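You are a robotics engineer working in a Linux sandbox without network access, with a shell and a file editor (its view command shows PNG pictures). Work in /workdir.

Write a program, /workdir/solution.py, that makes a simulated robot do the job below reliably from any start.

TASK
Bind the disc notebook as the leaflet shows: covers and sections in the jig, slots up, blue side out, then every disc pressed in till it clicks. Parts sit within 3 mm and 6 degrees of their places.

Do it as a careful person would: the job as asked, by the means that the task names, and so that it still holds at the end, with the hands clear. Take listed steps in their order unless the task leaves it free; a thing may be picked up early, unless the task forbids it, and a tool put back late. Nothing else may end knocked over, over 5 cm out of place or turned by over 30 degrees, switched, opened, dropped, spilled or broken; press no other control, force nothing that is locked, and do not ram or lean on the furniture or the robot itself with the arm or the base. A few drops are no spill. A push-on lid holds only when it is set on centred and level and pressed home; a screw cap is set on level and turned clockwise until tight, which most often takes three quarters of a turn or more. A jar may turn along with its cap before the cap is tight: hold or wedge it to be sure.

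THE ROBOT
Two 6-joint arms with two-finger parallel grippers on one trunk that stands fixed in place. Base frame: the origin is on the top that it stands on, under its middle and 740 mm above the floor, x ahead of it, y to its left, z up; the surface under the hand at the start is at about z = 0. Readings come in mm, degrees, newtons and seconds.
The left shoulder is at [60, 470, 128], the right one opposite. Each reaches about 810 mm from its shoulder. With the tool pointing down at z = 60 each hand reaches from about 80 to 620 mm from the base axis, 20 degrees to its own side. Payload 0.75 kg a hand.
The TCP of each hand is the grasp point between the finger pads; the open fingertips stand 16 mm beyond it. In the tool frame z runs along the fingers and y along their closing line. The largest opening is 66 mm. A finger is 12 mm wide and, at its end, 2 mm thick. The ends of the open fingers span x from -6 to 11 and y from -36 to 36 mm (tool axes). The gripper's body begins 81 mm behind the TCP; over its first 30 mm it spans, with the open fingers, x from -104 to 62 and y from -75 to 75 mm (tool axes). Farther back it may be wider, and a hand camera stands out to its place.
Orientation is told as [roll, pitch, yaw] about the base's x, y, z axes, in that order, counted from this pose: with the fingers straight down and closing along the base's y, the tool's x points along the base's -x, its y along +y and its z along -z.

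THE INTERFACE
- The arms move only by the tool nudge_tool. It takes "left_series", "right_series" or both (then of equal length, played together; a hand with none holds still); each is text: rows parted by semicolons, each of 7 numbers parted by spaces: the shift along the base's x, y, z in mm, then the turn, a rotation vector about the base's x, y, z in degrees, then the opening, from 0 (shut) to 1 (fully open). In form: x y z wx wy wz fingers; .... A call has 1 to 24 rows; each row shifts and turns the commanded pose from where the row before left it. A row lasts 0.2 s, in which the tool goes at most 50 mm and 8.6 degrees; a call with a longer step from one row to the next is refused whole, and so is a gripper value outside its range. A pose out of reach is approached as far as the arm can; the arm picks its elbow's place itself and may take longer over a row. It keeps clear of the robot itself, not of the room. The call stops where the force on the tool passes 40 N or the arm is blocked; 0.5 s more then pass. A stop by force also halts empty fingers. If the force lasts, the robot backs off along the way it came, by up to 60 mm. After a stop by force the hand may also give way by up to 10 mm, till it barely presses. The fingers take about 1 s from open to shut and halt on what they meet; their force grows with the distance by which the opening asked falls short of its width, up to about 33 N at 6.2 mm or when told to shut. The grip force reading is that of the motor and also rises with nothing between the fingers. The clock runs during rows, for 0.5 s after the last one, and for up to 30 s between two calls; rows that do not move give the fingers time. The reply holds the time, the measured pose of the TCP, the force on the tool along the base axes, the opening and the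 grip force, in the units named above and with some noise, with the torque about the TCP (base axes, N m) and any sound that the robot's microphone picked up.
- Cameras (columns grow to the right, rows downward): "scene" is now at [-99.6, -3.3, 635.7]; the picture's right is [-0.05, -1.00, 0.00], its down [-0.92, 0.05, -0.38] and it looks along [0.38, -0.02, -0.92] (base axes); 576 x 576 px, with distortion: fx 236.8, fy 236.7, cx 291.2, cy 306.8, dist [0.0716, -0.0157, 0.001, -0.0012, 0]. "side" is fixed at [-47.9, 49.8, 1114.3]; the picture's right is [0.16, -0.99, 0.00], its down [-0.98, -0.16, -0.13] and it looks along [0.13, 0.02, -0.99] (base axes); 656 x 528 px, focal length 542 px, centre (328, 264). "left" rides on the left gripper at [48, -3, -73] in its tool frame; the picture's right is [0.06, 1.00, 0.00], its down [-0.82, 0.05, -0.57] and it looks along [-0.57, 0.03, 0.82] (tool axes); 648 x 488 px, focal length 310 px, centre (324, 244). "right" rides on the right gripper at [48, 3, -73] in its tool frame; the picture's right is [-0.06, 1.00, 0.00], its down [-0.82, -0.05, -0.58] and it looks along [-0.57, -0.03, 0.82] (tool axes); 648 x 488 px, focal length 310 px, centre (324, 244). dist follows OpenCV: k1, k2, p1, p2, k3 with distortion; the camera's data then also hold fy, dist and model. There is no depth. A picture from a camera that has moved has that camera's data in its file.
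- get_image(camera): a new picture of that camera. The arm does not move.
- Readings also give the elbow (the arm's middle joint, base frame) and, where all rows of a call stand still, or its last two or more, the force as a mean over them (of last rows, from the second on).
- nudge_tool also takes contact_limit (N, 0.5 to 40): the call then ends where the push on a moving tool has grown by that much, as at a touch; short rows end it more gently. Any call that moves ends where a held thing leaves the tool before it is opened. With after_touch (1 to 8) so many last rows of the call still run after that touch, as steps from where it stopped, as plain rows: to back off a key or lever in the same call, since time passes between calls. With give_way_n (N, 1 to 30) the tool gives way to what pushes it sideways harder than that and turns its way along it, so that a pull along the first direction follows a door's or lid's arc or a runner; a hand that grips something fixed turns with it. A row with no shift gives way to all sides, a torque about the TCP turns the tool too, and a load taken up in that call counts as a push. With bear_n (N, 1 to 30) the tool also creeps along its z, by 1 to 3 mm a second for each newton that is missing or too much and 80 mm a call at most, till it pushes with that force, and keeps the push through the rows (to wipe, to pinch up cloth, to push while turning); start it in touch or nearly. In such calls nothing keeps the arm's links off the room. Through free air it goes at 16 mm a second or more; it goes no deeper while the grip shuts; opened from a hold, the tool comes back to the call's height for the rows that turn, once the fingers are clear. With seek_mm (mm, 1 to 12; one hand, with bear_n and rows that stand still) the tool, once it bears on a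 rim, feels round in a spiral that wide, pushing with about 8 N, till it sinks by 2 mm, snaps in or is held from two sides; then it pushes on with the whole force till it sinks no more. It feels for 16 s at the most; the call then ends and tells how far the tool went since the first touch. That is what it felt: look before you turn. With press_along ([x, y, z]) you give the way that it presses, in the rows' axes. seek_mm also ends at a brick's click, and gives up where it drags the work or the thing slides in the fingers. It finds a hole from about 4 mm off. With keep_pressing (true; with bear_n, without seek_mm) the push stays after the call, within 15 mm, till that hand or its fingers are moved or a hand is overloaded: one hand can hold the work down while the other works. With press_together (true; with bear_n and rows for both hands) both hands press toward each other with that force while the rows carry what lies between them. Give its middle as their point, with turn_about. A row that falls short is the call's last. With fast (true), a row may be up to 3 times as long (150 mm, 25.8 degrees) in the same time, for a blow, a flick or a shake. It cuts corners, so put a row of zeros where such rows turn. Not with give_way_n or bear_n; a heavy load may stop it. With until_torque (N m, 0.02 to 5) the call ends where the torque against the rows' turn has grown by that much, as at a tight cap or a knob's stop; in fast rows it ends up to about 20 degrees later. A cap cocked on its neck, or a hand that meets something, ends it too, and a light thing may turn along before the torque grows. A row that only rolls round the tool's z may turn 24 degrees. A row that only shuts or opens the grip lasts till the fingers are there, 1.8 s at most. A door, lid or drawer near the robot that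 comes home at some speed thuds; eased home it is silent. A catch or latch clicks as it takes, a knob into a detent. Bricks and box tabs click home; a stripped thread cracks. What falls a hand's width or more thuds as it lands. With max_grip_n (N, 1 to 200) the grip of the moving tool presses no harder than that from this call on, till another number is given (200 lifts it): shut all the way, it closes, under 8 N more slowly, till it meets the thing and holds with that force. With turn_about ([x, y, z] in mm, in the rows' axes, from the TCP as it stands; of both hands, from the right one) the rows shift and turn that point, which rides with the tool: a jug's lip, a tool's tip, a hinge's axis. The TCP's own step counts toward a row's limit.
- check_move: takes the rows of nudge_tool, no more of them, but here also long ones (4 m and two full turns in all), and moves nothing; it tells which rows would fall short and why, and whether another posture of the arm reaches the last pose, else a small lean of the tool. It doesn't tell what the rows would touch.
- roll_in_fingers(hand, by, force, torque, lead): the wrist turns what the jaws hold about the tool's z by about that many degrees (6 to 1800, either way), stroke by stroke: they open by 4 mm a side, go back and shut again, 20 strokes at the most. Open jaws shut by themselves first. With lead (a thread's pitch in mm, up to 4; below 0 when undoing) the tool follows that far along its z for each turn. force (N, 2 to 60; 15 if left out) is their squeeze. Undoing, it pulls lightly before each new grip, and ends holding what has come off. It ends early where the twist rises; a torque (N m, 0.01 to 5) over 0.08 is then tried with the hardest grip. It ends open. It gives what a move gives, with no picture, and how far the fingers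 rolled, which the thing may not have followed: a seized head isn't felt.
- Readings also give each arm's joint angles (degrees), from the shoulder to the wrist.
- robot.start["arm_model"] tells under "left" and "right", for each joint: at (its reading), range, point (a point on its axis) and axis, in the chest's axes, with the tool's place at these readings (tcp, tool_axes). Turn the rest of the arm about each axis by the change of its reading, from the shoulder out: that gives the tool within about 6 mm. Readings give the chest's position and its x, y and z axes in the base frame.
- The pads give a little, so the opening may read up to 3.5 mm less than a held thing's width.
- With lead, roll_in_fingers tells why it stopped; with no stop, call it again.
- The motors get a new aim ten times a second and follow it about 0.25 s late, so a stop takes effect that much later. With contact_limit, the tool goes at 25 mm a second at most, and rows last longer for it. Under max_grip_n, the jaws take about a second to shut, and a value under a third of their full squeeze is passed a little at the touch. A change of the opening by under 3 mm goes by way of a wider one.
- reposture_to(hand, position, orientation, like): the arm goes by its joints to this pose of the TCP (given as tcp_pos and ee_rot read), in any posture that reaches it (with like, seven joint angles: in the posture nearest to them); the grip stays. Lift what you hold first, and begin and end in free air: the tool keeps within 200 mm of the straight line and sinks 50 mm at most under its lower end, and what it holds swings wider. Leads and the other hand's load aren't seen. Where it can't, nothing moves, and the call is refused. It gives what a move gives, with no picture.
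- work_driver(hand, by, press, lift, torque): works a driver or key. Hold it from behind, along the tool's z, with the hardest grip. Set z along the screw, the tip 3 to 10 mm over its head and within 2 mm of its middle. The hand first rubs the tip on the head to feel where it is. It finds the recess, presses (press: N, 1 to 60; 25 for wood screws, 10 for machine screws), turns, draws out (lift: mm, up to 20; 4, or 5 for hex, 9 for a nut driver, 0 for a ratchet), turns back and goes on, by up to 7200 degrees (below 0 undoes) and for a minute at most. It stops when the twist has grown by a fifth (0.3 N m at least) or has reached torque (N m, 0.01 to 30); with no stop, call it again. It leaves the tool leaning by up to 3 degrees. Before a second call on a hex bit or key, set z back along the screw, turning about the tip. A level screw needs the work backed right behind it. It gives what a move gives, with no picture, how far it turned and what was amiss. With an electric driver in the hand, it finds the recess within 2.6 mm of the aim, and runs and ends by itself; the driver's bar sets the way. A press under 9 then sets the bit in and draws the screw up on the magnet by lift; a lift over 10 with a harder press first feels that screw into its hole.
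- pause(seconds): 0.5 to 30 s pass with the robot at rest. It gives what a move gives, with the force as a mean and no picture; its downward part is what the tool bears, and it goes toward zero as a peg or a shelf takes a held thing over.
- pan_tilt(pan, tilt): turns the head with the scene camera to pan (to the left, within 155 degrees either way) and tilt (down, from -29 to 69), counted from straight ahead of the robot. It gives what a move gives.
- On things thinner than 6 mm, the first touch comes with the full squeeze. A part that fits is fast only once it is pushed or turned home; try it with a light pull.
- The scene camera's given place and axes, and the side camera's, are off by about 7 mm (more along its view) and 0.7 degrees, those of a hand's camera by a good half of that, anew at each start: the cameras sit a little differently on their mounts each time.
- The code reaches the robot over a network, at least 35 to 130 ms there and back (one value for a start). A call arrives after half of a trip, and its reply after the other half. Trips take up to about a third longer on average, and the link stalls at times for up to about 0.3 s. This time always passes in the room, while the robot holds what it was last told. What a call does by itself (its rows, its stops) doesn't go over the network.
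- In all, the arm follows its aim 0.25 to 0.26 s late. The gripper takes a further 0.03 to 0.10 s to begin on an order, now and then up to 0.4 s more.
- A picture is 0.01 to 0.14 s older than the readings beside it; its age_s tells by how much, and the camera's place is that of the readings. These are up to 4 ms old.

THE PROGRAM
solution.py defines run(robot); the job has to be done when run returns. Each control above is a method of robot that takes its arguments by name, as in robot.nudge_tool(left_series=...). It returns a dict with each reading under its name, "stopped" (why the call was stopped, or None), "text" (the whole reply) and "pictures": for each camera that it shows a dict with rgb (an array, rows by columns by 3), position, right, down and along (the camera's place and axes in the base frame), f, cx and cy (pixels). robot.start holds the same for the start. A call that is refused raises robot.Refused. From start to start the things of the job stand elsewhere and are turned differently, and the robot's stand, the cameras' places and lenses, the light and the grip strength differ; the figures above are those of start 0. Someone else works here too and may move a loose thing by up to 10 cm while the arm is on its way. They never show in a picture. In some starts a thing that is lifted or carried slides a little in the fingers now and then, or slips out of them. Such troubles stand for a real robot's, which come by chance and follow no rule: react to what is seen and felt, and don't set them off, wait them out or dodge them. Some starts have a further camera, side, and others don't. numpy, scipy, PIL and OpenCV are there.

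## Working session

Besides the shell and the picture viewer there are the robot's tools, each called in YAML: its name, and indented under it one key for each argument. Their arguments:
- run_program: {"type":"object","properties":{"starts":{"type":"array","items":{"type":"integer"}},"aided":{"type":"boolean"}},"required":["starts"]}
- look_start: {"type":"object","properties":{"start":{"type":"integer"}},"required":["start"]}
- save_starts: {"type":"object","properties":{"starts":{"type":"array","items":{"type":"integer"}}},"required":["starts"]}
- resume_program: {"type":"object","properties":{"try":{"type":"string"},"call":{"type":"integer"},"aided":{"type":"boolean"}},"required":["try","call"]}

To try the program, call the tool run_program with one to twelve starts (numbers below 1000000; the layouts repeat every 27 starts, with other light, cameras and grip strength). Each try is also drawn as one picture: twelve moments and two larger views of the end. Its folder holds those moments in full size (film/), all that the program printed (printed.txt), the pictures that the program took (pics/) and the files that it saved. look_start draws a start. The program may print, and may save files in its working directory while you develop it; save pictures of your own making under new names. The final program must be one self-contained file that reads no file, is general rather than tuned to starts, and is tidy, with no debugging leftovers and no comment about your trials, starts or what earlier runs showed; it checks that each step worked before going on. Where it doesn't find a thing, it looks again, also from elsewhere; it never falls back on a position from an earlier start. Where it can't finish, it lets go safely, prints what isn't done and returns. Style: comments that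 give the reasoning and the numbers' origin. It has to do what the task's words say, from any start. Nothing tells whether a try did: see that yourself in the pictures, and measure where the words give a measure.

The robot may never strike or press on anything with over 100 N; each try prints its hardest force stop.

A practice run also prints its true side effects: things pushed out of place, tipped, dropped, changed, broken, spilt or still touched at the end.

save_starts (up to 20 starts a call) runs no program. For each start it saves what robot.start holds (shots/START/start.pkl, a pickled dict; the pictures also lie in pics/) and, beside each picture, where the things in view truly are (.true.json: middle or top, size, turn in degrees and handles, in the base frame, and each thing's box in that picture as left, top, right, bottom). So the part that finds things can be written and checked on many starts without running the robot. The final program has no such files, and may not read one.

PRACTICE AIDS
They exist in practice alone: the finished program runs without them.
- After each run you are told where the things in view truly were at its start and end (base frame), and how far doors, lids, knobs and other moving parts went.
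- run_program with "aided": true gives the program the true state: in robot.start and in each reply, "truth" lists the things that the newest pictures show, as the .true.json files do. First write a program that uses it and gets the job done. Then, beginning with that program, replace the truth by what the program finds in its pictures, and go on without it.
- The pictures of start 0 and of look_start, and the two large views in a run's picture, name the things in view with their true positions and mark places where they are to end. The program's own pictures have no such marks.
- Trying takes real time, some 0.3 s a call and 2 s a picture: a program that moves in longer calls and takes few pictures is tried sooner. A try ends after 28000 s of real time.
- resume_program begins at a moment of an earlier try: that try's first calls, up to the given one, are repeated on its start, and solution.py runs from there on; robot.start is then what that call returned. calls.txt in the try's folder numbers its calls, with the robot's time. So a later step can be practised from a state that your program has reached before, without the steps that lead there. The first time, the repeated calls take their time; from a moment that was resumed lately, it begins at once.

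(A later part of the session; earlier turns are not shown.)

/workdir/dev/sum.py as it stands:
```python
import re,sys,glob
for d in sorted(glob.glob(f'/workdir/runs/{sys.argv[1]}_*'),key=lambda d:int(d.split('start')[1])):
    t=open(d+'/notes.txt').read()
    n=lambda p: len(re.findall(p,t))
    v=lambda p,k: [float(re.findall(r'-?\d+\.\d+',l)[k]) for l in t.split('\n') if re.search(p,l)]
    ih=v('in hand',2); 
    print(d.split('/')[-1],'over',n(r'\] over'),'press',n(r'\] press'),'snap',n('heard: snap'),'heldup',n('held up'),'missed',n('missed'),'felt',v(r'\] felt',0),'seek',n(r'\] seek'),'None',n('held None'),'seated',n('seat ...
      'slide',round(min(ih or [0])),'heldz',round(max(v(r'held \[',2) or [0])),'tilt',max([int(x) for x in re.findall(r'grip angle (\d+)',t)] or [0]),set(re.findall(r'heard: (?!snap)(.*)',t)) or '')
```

```bash
cd /workdir; python3 dev/sum.py 025; echo; echo 2014; tail -42 runs/025_start2014/notes.txt | cut -c1-130; echo; echo 2020; tail -24 runs/025_start2020/notes.txt | cut -c1-130
```

```text
025_start2013 over 7 press 7 snap 7 heldup 0 missed 0 felt [110.73] seek 0 None 0 seated 6 pack 8 STOP 0 REF 0 reach 0 slide -1 heldz 21 tilt 0 
025_start2014 over 5 press 5 snap 5 heldup 0 missed 0 felt [] seek 0 None 0 seated 5 pack 6 STOP 0 REF 0 reach 0 slide -2 heldz 17 tilt 0 
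025_start2015 over 7 press 7 snap 7 heldup 0 missed 0 felt [] seek 0 None 0 seated 5 pack 8 STOP 0 REF 0 reach 0 slide -5 heldz 18 tilt 7 
025_start2016 over 7 press 7 snap 7 heldup 0 missed 0 felt [] seek 0 None 0 seated 5 pack 8 STOP 0 REF 0 reach 0 slide -1 heldz 17 tilt 12 
025_start2017 over 0 press 0 snap 0 heldup 0 missed 0 felt [] seek 0 None 0 seated 9 pack 2 STOP 3 REF 0 reach 0 slide -1 heldz 24 tilt 0 
025_start2018 over 7 press 7 snap 7 heldup 0 missed 0 felt [] seek 0 None 0 seated 5 pack 8 STOP 0 REF 0 reach 0 slide -2 heldz 17 tilt 0 
025_start2019 over 7 press 8 snap 7 heldup 0 missed 0 felt [] seek 0 None 0 seated 5 pack 8 STOP 0 REF 0 reach 0 slide -3 heldz 17 tilt 7 
025_start2020 over 0 press 0 snap 0 heldup 0 missed 0 felt [] seek 0 None 0 seated 4 pack 0 STOP 0 REF 0 reach 0 slide -3 heldz 0 tilt 0 
025_start2021 over 7 press 7 snap 7 heldup 0 missed 0 felt [] seek 0 None 0 seated 5 pack 8 STOP 0 REF 0 reach 0 slide -6 heldz 16 tilt 0 
025_start2022 over 7 press 7 snap 7 heldup 0 missed 0 felt [] seek 0 None 0 seated 5 pack 8 STOP 0 REF 0 reach 0 slide -3 heldz 15 tilt 0 
025_start2023 over 0 press 0 snap 0 heldup 0 missed 0 felt [] seek 0 None 0 seated 5 pack 0 STOP 0 REF 0 reach 0 slide -3 heldz 0 tilt 0 
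025_start2024 over 7 press 7 snap 7 heldup 0 missed 0 felt [] seek 0 None 0 seated 5 pack 8 STOP 0 REF 0 reach 0 slide -1 heldz 18 tilt 7 

2014
[400] disc 6 [-0.17 -1.00 -0.05 -2.36  1.15  1.15] 0.58 0.84
[401] grip angle 0 200.75
[406] last look [ 0.14 -0.81  0.07 -0.82  0.38 -0.45] 0.57 0.35
[411] stand 12 [ 190.80 -286.20] -110.7 0.88
[411] stand 40 [ 190.80 -286.20] -110.7 0.88
[411] disc 6 [ 3.26 -3.97 -0.78 -4.05  1.48 -4.89] 0.61 0.69
[412] grip angle 0 200.45
[416] last look [-0.26 -0.22 -0.19 -0.38  0.18  0.20] 0.68 0.12
[421] stand 12 [ 196.80 -286.60] -116.7 0.96
[421] disc 6 [ 2.41 -1.73 -0.52 -2.44  1.22  0.33] 0.51 0.96
[422] grip angle 0 200.43
[426] last look [-0.45 -0.42 -0.08 -1.43  0.71  1.29] 0.62 0.3
[431] stand 12 [ 201.00 -287.60] -117.3 0.93
[431] disc 6 [-1.44 -0.19 -0.46 -0.39  0.19  1.19] 0.62 0.85
[432] grip angle 0 200.55
[437] last look [ 0.33 -1.05 -0.07 -0.19  0.09  1.02] 0.57 0.43
[440] taken [-1.13 -0.75 -1.14  0.01  0.18 -0.07] 3.9
[443] held [ 1.10  0.00 14.40] pack [0.30 0.80] 1.14
[449] over [-1.17 -0.31 16.98]
[450] TEXT heard: snap
[450] press [-0.93 -1.12 -0.60] [1.0, 0.0, 14.5]
[454] CHECKPOINT disc 5 wall 741 sim 794.6
[458] stand 12 [ 200.40 -288.20] -112.9 0.97
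[458] disc 3 [-1.51 -0.13 -0.89 -2.71  1.15 -1.88] 0.73 0.88
[459] grip angle 0 162.89
[463] last look [-0.60 -0.66 -0.08  0.87 -0.40 -0.80] 0.84 0.27
[468] stand 12 [ 200.40 -289.60] -114.6 0.94
[468] disc 3 [-0.32 -0.34 -0.69 -2.48  1.14 -0.39] 0.58 0.74
[469] grip angle 0 162.93
[473] last look [-0.93 -0.09  0.02  1.75 -0.81 -0.71] 0.77 0.33
[478] stand 12 [ 200.60 -289.60] -114.6 0.95
[478] disc 3 [-0.35 -0.35  0.48 -1.36  0.63 -0.21] 0.72 0.7
[479] grip angle 0 163.01
[483] last look [-1.37 -0.18 -0.31  1.05 -0.49 -0.37] 0.72 0.25
[488] stand 12 [ 199.80 -289.60] -114.8 0.98
[488] disc 3 [ 0.23 -0.42  1.40 -0.78  0.37  0.07] 0.65 0.81
[489] grip angle 0 162.94
[493] last look [-1.27 -0.04 -0.43  0.88 -0.41 -1.09] 0.82 0.27
[498] stand 12 [ 200.60 -289.20] -113.9 0.94
[498] disc 3 [-1.11  0.06 -0.39 -2.54  1.12 -0.50] 0.72 0.72
[499] grip angle 0 162.98
[503] last look [-0.91 -0.23 -0.01  1.16 -0.53 -1.06] 0.82 0.23

2020
[173] seated -8.63 109.84 0.83 True
[173] CHECKPOINT white wall 301 sim 305.6
[177] rack [ 81.87 253.53 110.64] 77.89 0.82
[177] pink [-0.15  0.01  0.07 -0.07 -0.25  0.03] 0.92 1.0
[181] last look [ 0.56 -0.12  0.38 -0.11 -0.15  0.60] 0.73 0.83
[185] taken [-0.50 -0.11 -0.58  0.09 -0.01 -0.21] 5.3
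[189] in hand [ 1.32  0.17 -2.51 -0.12 -0.17  0.69] 0.99
[194] in hand [-1.93  1.47  0.47  0.29 -0.00  0.22] 0.98
[198] lowered [ 0.15 -0.33  0.06  0.04 -0.19  0.09] [0.0, -1.1, 3.1] 36.01
[206] pinch 19.5 [ 0.12  1.79 -2.73  0.46  0.29  0.04]
[209] seated 1.62 114.74 0.79 True
[209] CHECKPOINT pink wall 356 sim 371.9
[213] rack [ 79.84 253.14 111.96] 77.98 0.88
[213] blue [ 0.01 -0.02 -0.02  0.37  0.09 -0.01] 0.9 0.58
[217] last look [-0.78  0.17  0.05 -0.27 -1.51  0.25] 0.7 0.0
[222] rack [ 79.82 253.09 111.70] 78.0 0.89
[222] blue [-0.01 -0.07 -0.08  0.67 -0.07 -0.09] 0.84 0.7
[227] last look [-0.81  0.18 -0.27 -0.45 -2.05  0.20] 0.78 0.0
[232] rack [ 80.05 253.26 111.88] 77.9 0.85
[232] blue [-0.01 -0.03 -0.02  0.50  0.03 -0.05] 0.87 0.59
[236] last look [-0.85  0.18 -0.21 -0.43 -1.95  0.26] 0.67 0.0
[241] rack [ 79.91 253.25 112.04] 77.97 0.87
[241] blue [-0.00 -0.02 -0.00  0.36  0.01 -0.02] 0.88 0.65
[247] last look [-0.53  0.12 -0.06 -0.09 -0.51  0.78] 0.61 0.05
```

```bash
cd /workdir; echo 2017; sed -n '/CHECKPOINT pink/,$p' runs/025_start2017/notes.txt | cut -c1-130; echo; echo 2023; cat runs/025_start2023/notes.txt | cut -c1-200
```

```text
2017
[211] CHECKPOINT pink wall 373 sim 392.0
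[215] rack [129.11 268.98 112.37] 116.38 0.63
[215] blue [ 8.67  0.00  0.24  0.82  0.00 -0.02] 0.67 0.82
[219] last look [ 0.43  0.22  0.11  0.72 -1.49  0.23] 0.83 0.91
[223] taken [-0.86 -0.68 -1.11  0.18  0.23 -0.27] 1.4
[227] in hand [ 3.96 -0.68 -0.70  0.51  0.81 -3.38] 0.66
[234] in hand [ 4.87 -0.38  0.34 -0.18 -0.68 -0.17] 0.46
[241] lowered [ 2.91 -0.74  9.28 -0.78 -0.12  0.26] [-0.2, 2.5, 8.9] 46.62
[254] pinch 21.6 [ 0.54 -0.57 -2.84  0.19  0.08 -0.19]
[257] seated -0.28 113.46 0.44 False
[268] pinch 21.6 [ 0.26  0.13 -2.45  0.19 -0.12  0.08]
[271] seated 0.61 108.63 0.46 False
[282] pinch 21.6 [ 0.37 -0.37 -1.27 -0.02 -0.20 -0.08]
[285] seated 0.65 112.24 0.47 False
[296] pinch 21.6 [ 0.23  1.43 -0.94  0.29 -0.02 -0.25]
[299] seated 1.16 112.42 0.47 False
[310] pinch 21.6 [ 0.23  1.23 -0.15  0.19 -0.01 -0.25]
[313] seated 0.25 112.24 0.51 True
[313] CHECKPOINT blue wall 555 sim 610.9
[315] pack 0.6 0.92
[317] CHECKPOINT centred wall 561 sim 619.6
[322] stand 12 [  57.60 -277.20] -111.3 0.88
[322] stand 40 [  62.20 -279.80] -111.8 0.94
[322] disc 1 [-0.33 -0.78  1.63 -1.93  0.77  0.54] 0.67 0.85
[323] grip angle 0 222.2
[327] last look [-0.35 -0.39  0.04 -2.01  0.78 -0.95] 0.72 0.93
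[330] taken [-0.69 -2.12 -1.09 -0.74 -0.33  0.25] 4.0
[331] slid [ 0.00 27.00  0.00] [ 0.01 -1.50 -0.85 -0.51 -0.09  0.04] [-0.9, -7.3, -0.1]
[333] STOP stopped in row 19 (right hand): the force on the tool passed its limit at 51 N (the readings are from after the stop); 
[333] blocked
[336] STOP stopped in row 14 (right hand): the force on the tool passed its limit at 45 N (the readings are from after the stop); 
[336] blocked
[339] STOP stopped in row 14 (right hand): the force on the tool passed its limit at 45 N (the readings are from after the stop); 
[339] blocked
[343] held [13.10  0.00 23.80] pack [ 0.00 -1.40] 1.02
[347] blocked

2023
[11] mount 1.0
[13] sight 0.87
[15] sight 0.91
[17] sight 0.82
[19] sight 0.89
[21] sight 0.86
[23] sight 0.89
[23] jig [154.84   0.14] 90.16 [0.37 0.38 0.45 0.29 0.59 0.22] [-0.63  0.24  0.15  0.21  1.14  1.77] [-0.24 -0.25 -0.10 -0.12  0.20 -0.10]
[29] mount 1.0
[31] sight 0.89
[33] sight 0.87
[35] sight 0.85
[37] sight 0.81
[39] sight 0.89
[41] sight 0.84
[43] sight 0.81
[45] sight 0.74
[47] sight 0.85
[47] jig [152.04  -0.44] 89.83 [0.37 0.37 0.45 0.29 0.58 0.23 0.47 0.42 0.43 0.60 0.31 0.31 0.81 0.44 0.53] [ 0.22 -0.24  0.42 -0.19  0.31  0.46] [ 0.01 -0.29 -0.05 -0.17  0.19  0.03]
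[48] CHECKPOINT calibrated wall 83 sim 67.9
[52] rack [ 87.56 266.15 111.67] 70.74 0.62
[52] black [ 0.16  2.59 -0.02 -1.35  0.18 -0.02] 0.87 0.86
[52] front 1.0 1.0
[54] post [-0.40 -6.52  2.17 -1.09 -2.84 -0.91] 0.68
[58] rack [ 87.49 265.79 111.45] 70.75 0.56
[58] black [ 0.28  2.87  0.00 -1.40  0.01  0.09] 0.79 0.81
[63] last look [ 0.42 -0.14  0.24 -0.32 -0.85 -0.27] 0.78 0.55
[67] taken [ 0.56  0.12 -1.18  0.19 -0.03 -0.09] 1.7
[70] in hand [-25.36   0.54  -2.12   1.90  -0.99   2.07] 0.81
[75] in hand [14.66 -0.94 -3.09  2.71  0.07 -0.45] 0.78
[81] lowered [ 0.91 -5.91 17.02 -2.15 -0.02  0.49] [-0.8, -0.7, 16.1] 31.57
[84] seated 8.8 120.37 0.36 False
[93] pinch 1.9 [-2.29  0.40 -1.84  0.29  0.44 -0.33]
[96] seated -4.26 138.68 0.4 False
[107] pinch 1.9 [-0.78 -0.19 -1.96  0.18  0.16 -0.33]
[110] seated 0.39 120.91 0.41 False
[119] pinch 1.9 [-2.00  2.01 -2.52  0.49  0.43 -0.23]
[122] seated -0.07 114.56 0.45 False
[128] pinch 1.9 [-1.29  0.70 -1.56  0.09  0.35 -0.10]
[131] seated -1.61 113.58 0.42 False
[140] pinch 1.9 [-1.38 -0.20 -1.47 -0.01  0.26 -0.27]
```

```bash
cd /workdir && wc -l src/*.py && cat src/a_core.py
```

```text
  536 src/a_core.py
  100 src/b_things.py
  279 src/c_scene.py
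   79 src/d_calib.py
  138 src/e_job.py
  265 src/f_sheets.py
  243 src/g_discs.py
   13 src/z_run.py
 1653 total
import contextlib
import copy
import itertools
from collections import namedtuple

import cv2
import numpy as np
from scipy.optimize import least_squares
from scipy.spatial import ConvexHull


class Unfinished(Exception):
    """A step could not be done; the message says which."""


class Blocked(Unfinished):
    """A move through what should have been free air was stopped."""


class Slipped(Unfinished):
    """What the hand held has left it."""


# ------------------------------------------------------------------ geometry
# Millimetres and degrees throughout. A pose is a 4 x 4 matrix.

def turn(vector):
    return cv2.Rodrigues(np.radians(np.asarray(vector, float)))[0]


def turn_of(R):
    """Rotation vector of R (not meant for half turns)."""
    axis = np.array([R[2, 1] - R[1, 2], R[0, 2] - R[2, 0], R[1, 0] - R[0, 1]]) / 2
    sine = np.linalg.norm(axis)
    return axis * (np.degrees(np.arctan2(sine, (np.trace(R) - 1) / 2)) / max(sine, 1e-12))


def pose(position=(0, 0, 0), R=None):
    T = np.eye(4)
    T[:3, 3] = position
    if R is not None:
        T[:3, :3] = R
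    return T


def upright(x, y, z, yaw):
    return pose((x, y, z), turn((0, 0, yaw)))


def twist(x):
    return pose(x[:3], turn(x[3:]))


def inverse(T):
    return pose(-T[:3, :3].T @ T[:3, 3], T[:3, :3].T)


def carry(T, points):
    return np.asarray(points, float) @ T[:3, :3].T + T[:3, 3]


def gap(A, B):
    """Shift and turn, in the outer frame, that take pose A to pose B."""
    return np.r_[B[:3, 3] - A[:3, 3], turn_of(B[:3, :3] @ A[:3, :3].T)]


def shifted(T, x):
    """Pose T shifted, and turned about its own origin, in the outer frame."""
    return pose(T[:3, 3] + x[:3], turn(x[3:]) @ T[:3, :3] if len(x) > 3 else T[:3, :3])


def raised(T, dz):
    return shifted(T, (0, 0, dz))


def yaw_of(T):
    return np.degrees(np.arctan2(T[1, 0], T[0, 0]))


def unit(v):
    v = np.asarray(v, float)
    return v / np.maximum(np.linalg.norm(v, axis=-1, keepdims=True), 1e-12)


def lattice(xs, ys, zs):
    return np.array(list(itertools.product(xs, ys, zs)), float)


def tool_pose(position, ahead, lean=0.0):
    """Fingers down with the camera looking toward `ahead`; `lean` swings the fingers that way too."""
    x = -unit([ahead[0], ahead[1], 0])
    z = np.array([0, 0, -1.0])
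    y = np.cross(z, x)
    return pose(position, turn(-lean * y) @ np.column_stack([x, y, z]))


def tips_at(position, ahead, lean=0.0):
    """The same, but with the middle of the fingertips at `position`."""
    return tool_pose(position, ahead, lean) @ pose((-PAD_X, 0, -TIP))


# ---------------------------------------------------------------------- arms

JOINTS = [0, 1, 3, 4, 5, 6]         # the third of the seven listed joints is a dummy
FULL_OPENING = 66.0
TIP = 16.0                          # the fingertips stand this far beyond the TCP
PAD_X = 2.7                         # the middle of the fingertip, along the tool's x
# Both in degrees for each joint, measured as the lag behind the aim in slow moves there and back:
# half the difference, and the mean for each mm that a degree of the joint lifts the tool.
DEAD_BAND = np.array([0.3, 0.68, 0.5, 0.18, 0.16, 0.25])
SAG = np.array([0, 0.105, 0.085, 0, 0, 0])


class Link:
    """The robot's interface, with the newest readings."""

    def __init__(self, robot):
        self.robot = robot
        self.now = robot.start
        self.clicks = 0

    def call(self, name, **arguments):
        reply = getattr(self.robot, name)(**arguments)
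        self.clicks += any(word in str(reply.get('heard')) for word in ('snap', 'click'))
        if 'left_tcp_pos' in reply:
            self.now = reply
        return reply

    def picture(self, camera):
        return self.call('get_image', camera=camera)['pictures'][camera]


class Arm:
    """One arm, commanded in true poses.

    Two errors lie between a command and the fingers. Friction leaves each joint short of its
    aim by a dead band, which the readings show and `move` adds in advance. The joints' zeros are
    off, which only pictures show; `adjust` fills in `zeros` and `mount`.
    """

    def __init__(self, link, side):
        self.link, self.side = link, side
        start = link.now
        model = start['arm_model'][side]
        chest = pose(start['chest position'], np.array(start['chest axes']).T)
        self.at = np.array(model['at'])[JOINTS]
        self.limits = np.array(model['range'])[JOINTS]
        self.points = carry(chest, np.array(model['point'])[JOINTS])
        self.axes = unit(np.array(model['axis'])[JOINTS] @ chest[:3, :3].T)
        left, _, right = np.linalg.svd(np.array(model['tool_axes']).T)
        self.tool_at = chest @ pose(model['tcp'], left @ right)
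        self.zeros = np.zeros(6)
        self.mount = self.fitted_mount = inverse(self.read_pose()) @ camera_pose(start['pictures'][side])
        self.opening = FULL_OPENING
        self.held_width = 0.0
        # The motors' aim is plan + sag + slack. `bias` is the learnt part of the sag, and `slack`
        # swings across the dead band with the joint's direction.
        self.plan = self.joints()
        self.aim = self.joints()
        self.bias, self.slack = np.zeros(6), np.zeros(6)
        self.anchored = False

    def reading(self, name):
        return self.link.now[f'{self.side}_{name}']

    def read_pose(self):
        roll, pitch, yaw = self.reading('ee_rot')
        R = turn((0, 0, yaw)) @ turn((0, pitch, 0)) @ turn((roll, 0, 0)) @ np.diag([-1.0, 1, -1])
        return pose(self.reading('tcp_pos'), R)

    def chain(self, q):
        """Tool pose and Jacobian (per degree) at joint angles q."""
        T, points, axes = np.eye(4), [], []
        for axis, point, angle in zip(self.axes, self.points, q - self.at):
            points.append(carry(T, point))
            axes.append(T[:3, :3] @ axis)
            R = turn(axis * angle)
            T = T @ pose(point - R @ point, R)
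        T = T @ self.tool_at
        return T, np.vstack([np.radians(np.cross(axes, T[:3, 3] - np.array(points))).T, np.array(axes).T])

    def solve(self, T, q, low=-np.inf, high=np.inf):
        """Joint angles for tool pose T, on the same branch as q. At a bound, the tool's direction gives way."""
        q = np.clip(q, low, high)
        weights = np.array([1, 1, 1, 0.5, 0.5, 0.5])
        for _ in range(40):
            now, jacobian = self.chain(q)
            jacobian, miss = jacobian * weights[:, None], gap(now, T) * weights
            for _ in range(3):
                step = np.linalg.solve(jacobian.T @ jacobian + 1e-4 * np.eye(6), jacobian.T @ miss)
                held = ((q <= low) & (step < 0)) | ((q >= high) & (step > 0))
                if not held.any():
                    break
                jacobian[:, held] = 0
            largest = np.abs(step).max()
            q = np.clip(q + step * min(1.0, 15 / max(largest, 1e-9)), low, high)
            if largest < 1e-3:
                break
        return q

    def joints_for(self, T):
        """The joint readings for a true tool pose, 4 degrees inside the limits and with the elbow bent."""
        low, high = (self.limits + (4, -4)).T
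        low[2] = 28.0       # the arm is straight at about 9
        return self.solve(T, self.plan + self.zeros, low + self.zeros, high + self.zeros) - self.zeros

    def joints(self):
        # The pose is read more finely than the joint angles, so these are worked out from it.
        return self.solve(self.read_pose(), np.array(self.reading('joint angles'))[JOINTS])

    def pose(self):
        return self.chain(self.joints() + self.zeros)[0]

    def reaches(self, T):
        return np.abs(gap(self.chain(self.joints_for(T) + self.zeros)[0], T)).max() < 0.1

    def loaded(self, q):
        """The aim under which the arm sags to joint angles q."""
        return q + self.bias + SAG * self.chain(q)[1][2]

    def anchor(self):
        """Set the motors' aim outright, in free air: rows only shift it, from a start that no reading tells."""
        T = raised(self.read_pose(), 6)     # about the sag
        try:
            self.link.call('reposture_to', hand=self.side, position=T[:3, 3].tolist(),
                           orientation=list(self.reading('ee_rot')), like=list(self.reading('joint angles')))
        except self.link.robot.Refused:
            return
        self.plan, self.slack, self.anchored = self.joints(), np.zeros(6), True
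        self.aim = self.solve(T, self.plan)

    def rows(self, steps):
        text = '; '.join(' '.join(f'{v:.3f}' for v in (*step, self.opening / FULL_OPENING)) for step in steps)
        return {f'{self.side}_series': text}

    def clears(self, T):
        """Whether the robot would let the hand go to a pose: it stops short of its own body."""
        step = gap(self.chain(self.aim)[0], self.chain(self.loaded(self.joints_for(T)))[0])
        return 'fall short' not in self.link.call('check_move', **self.rows([step]))['text']

    def send(self, aims):
        """Play a list of joint aims as rows. Returns False if the call was stopped or fell short."""
        steps, last = [], self.chain(self.aim)[0]
        for aim in aims:
            T = self.chain(aim)[0]
            step = gap(last, T)
            parts = int(max(np.linalg.norm(step[:3]) / 49, np.linalg.norm(step[3:]) / 8.4)) + 1
            steps += [step / parts] * parts
            last = T
        self.aim = aims[-1]
        for first in range(0, len(steps), 24):
            reply = self.link.call('nudge_tool', **self.rows(steps[first:first + 24]))
            done = not reply['stopped'] and 'out of reach' not in reply['text']
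            if not done:
                # A stop puts the aim on the reading; a row that falls short leaves it where it got to.
                self.plan, self.slack, self.anchored = self.joints(), np.zeros(6), False
                self.aim = self.plan if reply['stopped'] else self.loaded(self.plan)
                break
        if self.reading('opening') < 0.4 * self.held_width or (self.held_width and 'left the tool' in reply['text']):
            # The robot may tell of the loss only in the next call and stop that, so it is one that stands still.
            self.grip(12)
            raise Slipped(f'a part slipped out of the {self.side} hand')
        return done

    def aim_for(self, q):
        """The next aim on a planned path; a joint that turns back crosses its dead band first."""
        self.slack = np.clip(self.slack + 8 * (q - self.plan), -DEAD_BAND, DEAD_BAND)
        self.plan = q
        return self.loaded(q) + self.slack

    def planned(self):
        return self.chain(self.plan + self.zeros)[0]

    def line(self, goal, step):
        """Aims for a straight line to a true tool pose, eased at both ends."""
        here = self.planned()
        whole = gap(here, goal)
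        count = int(1.3 * max(np.linalg.norm(whole[:3]) / step, np.linalg.norm(whole[3:]) / 7)) + 2
        parts = np.arange(1, count + 1) / count
        return [self.aim_for(self.joints_for(shifted(here, whole * part)))
                for part in 0.4 * parts + 0.3 * (1 - np.cos(np.pi * parts))]

    def push(self, *goals, step):
        """Go through true tool poses, `step` mm a row at most. Returns False if the call ended early."""
        aims = [aim for goal in goals for aim in self.line(goal, step)]
        return self.send(aims + aims[-1:])

    def learn(self, share):
        """In free air, what the joints are short of the plan is more sag, of 2 degrees at most."""
        self.bias = np.clip(self.bias + share * (self.plan - self.joints()), -2, 2)

    def move(self, *goals, step=30.0):
        """Go through true tool poses in free air."""
        if not self.push(*goals, step=step):
            raise Blocked(f'the {self.side} hand was stopped on its way')
        self.learn(np.where(np.abs(self.slack) == DEAD_BAND, 0.7, 0.4))
        if not self.anchored and self.pose()[2, 3] > 190:
            self.anchor()

    def settle(self, goal, within=0.7):
        """Go to a pose exactly, in free air, ready to go on downward.

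        A joint's lag repeats only if it always comes in from the same side, so each try backs
        every joint off by a quarter degree and brings it in again, slowly. Height may be three
        times as far off as `within`.
        """
        q = self.joints_for(goal)
        down = np.linalg.solve(self.chain(q)[1], [0, 0, -1, 0, 0, 0])
        way = np.where(down < 0, -1, 1)
        back = q - 0.25 * way - 2 * down
        for gain in (1.0, 0.6, 0.5, 0.5, 0.5, 0.5):
            aims = self.line(self.chain(back + self.zeros)[0], 20)
            self.plan, self.slack = q, way * DEAD_BAND
            first, last = self.loaded(back) - self.slack, self.loaded(q) + self.slack
            done = self.send(aims + list(np.linspace(first, last, 6)) + [last])
            miss = gap(self.pose(), self.planned())
            if not done or (gain < 1 and np.linalg.norm(miss[:3]) > 8):
                raise Blocked(f'something held the {self.side} hand back')
            if np.linalg.norm(miss[:3] * (1, 1, 1 / 3)) < within and np.linalg.norm(miss[3:]) < 0.3 + 0.3 * within:
                return
            self.learn(gain)

    def lower(self, goal, step=6.0):
        """Go down to a pose where something may be in the way. Returns False if the hand is held up.

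        The arm gives about 1 mm per newton, so stages of 18 mm keep the force low; in free air it
        ends up to 6 mm off.
        """
        start = self.planned()
        whole = gap(start, goal)
        stages = int(np.linalg.norm(whole[:3]) / 18) + 1
        for part in np.arange(1, stages + 1) / stages:
            if not self.push(shifted(start, whole * part), step=step):
                return False
            if self.pose()[2, 3] - self.planned()[2, 3] > 8:
                return False
        return True

    def grip(self, opening):
        self.opening, self.held_width = opening, 0.0
        self.send([self.aim] * 3)
        return self.reading('opening')

    def take(self, thickness):
        """Shut the fingers and say whether they hold something this thick (the pads give up to 3.5 mm)."""
        width = self.grip(0)
        if max(0.6, thickness - 3.5) <= width <= thickness + 1:
            self.held_width = width
        return self.held_width > 0

    def finger_corners(self):
        """The corners of the two tapering fingers as they stand now, in the tool frame."""
        half = self.reading('opening') / 2
        return [np.array([(x, s * (half + y), z) for xs, ys, z in FINGER_SECTIONS for x in xs for y in ys])
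                for s in (1, -1)]

    def solids(self):
        """What this hand hides from another camera."""
        return placed(self.pose(), [solid(corners) for corners in self.finger_corners()] + [GRIPPER_BODY])

    def look(self):
        """A picture from the hand's camera, placed by the calibrated arm, with the fingers masked."""
        view = View(self.link.picture(self.side), self.pose() @ self.mount)
        mask = np.zeros(view.hidden.shape, np.uint8)
        for corners in self.finger_corners():
            pixels = view.project(carry(self.pose(), corners))
            cv2.fillConvexPoly(mask, cv2.convexHull(np.round(pixels).astype(np.int32)), 1)
        view.hidden = cv2.dilate(mask, np.ones((9, 9))) > 0
        return view


# ------------------------------------------------------------------ pictures

def camera_pose(picture):
    left, _, right = np.linalg.svd(np.column_stack([picture[k] for k in ('right', 'down', 'along')]))
    return pose(picture['position'], left @ right)


class View:
    """A picture with its camera. `hidden` marks pixels that must not be used."""

    def __init__(self, picture, T=None):
        self.T = camera_pose(picture) if T is None else T
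        self.focal = np.array([picture['f'], picture.get('fy', picture['f'])])
        self.centre = np.array([picture['cx'], picture['cy']]) - 0.5
        self.rgb = np.asarray(picture['rgb'])
        if picture.get('dist') is not None and np.any(picture['dist']):
            K = np.array([[self.focal[0], 0, self.centre[0]], [0, self.focal[1], self.centre[1]], [0, 0, 1]])
            self.rgb = cv2.undistort(self.rgb, K, np.array(picture['dist'], float))
        # The root evens out contrast between lit and shaded parts.
        self.soft = cv2.GaussianBlur(np.sqrt(self.rgb.astype(np.float32)), (0, 0), 0.6)
        self.hidden = np.zeros(self.rgb.shape[:2], bool)

    def redness(self):
        """This view with only the edges of red things."""
        view, (red, green, blue) = copy.copy(self), cv2.split(self.soft ** 2)
        view.soft = np.dstack([8 * np.clip((red - green) / (red + green + 20), 0.15, 0.45)] * 3)
        return view

    def project(self, points):
        local = (points - self.T[:3, 3]) @ self.T[:3, :3]
        return local[..., :2] / np.maximum(local[..., 2:], 1.0) * self.focal + self.centre

    def on_level(self, pixels, z):
        """Where the rays through these pixels meet the level z."""
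        pixels = np.asarray(pixels, float)
        rays = np.concatenate([(pixels - self.centre) / self.focal, np.ones_like(pixels[..., :1])], -1)
        rays = rays @ self.T[:3, :3].T
        return self.T[:3, 3] + rays * ((z - self.T[2, 3]) / np.minimum(rays[..., 2:], -1e-3))

    def shows(self, pixels, margin=3):
        height, width = self.hidden.shape
        inside = (pixels > margin).all(-1) & (pixels < [width - 1 - margin, height - 1 - margin]).all(-1)
        return inside & ~at_pixels(self.hidden, pixels)


def at_pixels(image, pixels):
    columns = np.clip(pixels[..., 0] + 0.5, 0, image.shape[1] - 1).astype(np.intp)
    rows = np.clip(pixels[..., 1] + 0.5, 0, image.shape[0] - 1).astype(np.intp)
    return image[rows, columns]


def between_pixels(image, pixels):
    pixels = pixels.astype(np.float32)
    return cv2.remap(image, pixels[..., 0], pixels[..., 1], cv2.INTER_LINEAR, borderMode=cv2.BORDER_REPLICATE)


def solid(corners):
    """A convex body as the planes that bound it."""
    return np.unique(np.round(ConvexHull(np.array(corners, float)).equations, 5), axis=0)


def box(xs, ys, zs):
    return solid(list(itertools.product(xs, ys, zs)))


def ring(radius, sides):
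    """Corners of a closed polygon in the xy plane that stands for a circle."""
    angles = np.linspace(0, 2 * np.pi, sides + 1)
    return radius * (1 + 3.3 / sides ** 2) * np.column_stack([np.cos(angles), np.sin(angles), 0 * angles])


def path(corners):
    return list(zip(corners, corners[1:]))


def placed(T, solids):
    return [planes @ inverse(T) for planes in solids]


def blocked(points, eye, solids):
    """Which points are hidden from the eye. The solids shrink a little so as not to hide their own edges."""
    result = np.zeros(len(points), bool)
    for planes in solids:
        height = points @ planes[:, :3].T + planes[:, 3] + 0.2
        slope = (eye - points) @ planes[:, :3].T
        crossing = -height / np.where(np.abs(slope) < 1e-9, 1e-9, slope)
        enters = np.where(slope <= -1e-9, crossing, 0).max(1)
        leaves = np.where(slope > -1e-9, crossing, 1).min(1)
        result |= np.maximum(enters, 0) < np.minimum(leaves, 1)
    return result


class Shape:
    """A thing's edges, as points with directions, and the solids that make it up."""

    def __init__(self, edges, solids=(), spacing=4.0):
        points, directions, labels = [], [], []
        for label, (a, b) in enumerate(np.array(edges, float)):
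            count = max(2, min(int(np.linalg.norm(b - a) / spacing), 32))
            points += [a + (b - a) * (k + 1) / (count + 1) for k in range(count)]
            directions += [unit(b - a)] * count
            labels += [label] * count
        self.points, self.directions, self.labels = np.array(points), np.array(directions), np.array(labels)
        self.solids = list(solids)

    def outline(self, view, T, others=()):
        """The edge points that this view shows: their numbers, pixels and normals in the picture."""
        points = carry(T, self.points)
        pixels = view.project(points)
        seen = np.flatnonzero(view.shows(pixels))
        seen = seen[~blocked(points[seen], view.T[:3, 3], placed(T, self.solids) + list(others))]
        along = view.project(points[seen] + self.directions[seen] @ T[:3, :3].T) - pixels[seen]
        return seen, pixels[seen], unit(along[:, ::-1] * [1, -1])


def find_edges(view, pixels, normals, reach):
    """Offset along each normal to the strongest edge nearby, and that edge's contrast."""
    offsets = np.arange(-reach - 1, reach + 1.01, 0.5)
    line = pixels[:, None] + normals[:, None] * offsets[:, None]
    sideways = (normals[:, ::-1] * [1, -1])[:, None]
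    profile = sum(between_pixels(view.soft, line + k * sideways) for k in (-1.5, 0, 1.5)) / 3
    slope, offsets = np.linalg.norm(profile[:, 2:] - profile[:, :-2], axis=2), offsets[1:-1]
    peak = (slope[:, 1:-1] >= slope[:, 2:]) & (slope[:, 1:-1] > slope[:, :-2])
    best = np.argmax(peak * slope[:, 1:-1] * np.exp(-(offsets[1:-1] / reach) ** 2), 1)
    each = np.arange(len(pixels))
    before, top, after = (slope[each, best + k] for k in range(3))
    vertex = 0.25 * (before - after) / np.minimum(before - 2 * top + after, -1e-6)
    return offsets[best + 1] + np.clip(vertex, -0.5, 0.5), top * peak[each, best]


Fit = namedtuple('Fit', 'T share covariance')


def track(views, shape, T, spread, reaches=(6, 4, 3, 2, 2), others=(), prior=None):
    """Fit a shape's pose to the edges in the views.

    `spread` is how far the pose may lie from `prior` (by default the first guess T), along and
    about the shape's own axes. The fit holds the pose, the share of edge points that met an edge,
    and the pose's covariance on those axes for edges that are good to a pixel.
    """
    prior = T if prior is None else prior
    stiffness = 1 / np.asarray(spread, float) ** 2
    for reach in reaches:
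        matches = []
        for view in views:
            seen, pixels, normals = shape.outline(view, T, others)
            if len(seen):
                offsets, contrast = find_edges(view, pixels, normals, reach)
                matches.append((view, shape.points[seen], pixels + normals * offsets[:, None], normals, contrast))
        if not matches:
            return Fit(T, 0.0, np.diag(1 / stiffness))
        contrast = np.concatenate([m[4] for m in matches])

        def misses(at):
            return np.concatenate([((v.project(carry(at, p)) - q) * n).sum(1) for v, p, q, n, _ in matches])

        for _ in range(4):
            miss = misses(T)
            jacobian = np.array([misses(T @ twist(1e-3 * e)) - miss for e in np.eye(6)]).T / 1e-3
            # Faint edges (wood grain) count little, and far ones hardly at all.
            weight = np.clip(contrast / 0.6, 0, 1) ** 2 / (1 + (3 * miss / reach) ** 2) ** 2
            drift = gap(np.eye(4), inverse(prior) @ T)
            covariance = np.linalg.inv(jacobian.T @ (jacobian * weight[:, None]) + np.diag(stiffness))
            T = T @ twist(-covariance @ (jacobian.T @ (weight * miss) + stiffness * drift))
    return Fit(T, float(np.mean((np.abs(misses(T)) < 0.8) & (contrast > 0.25))), covariance)
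```

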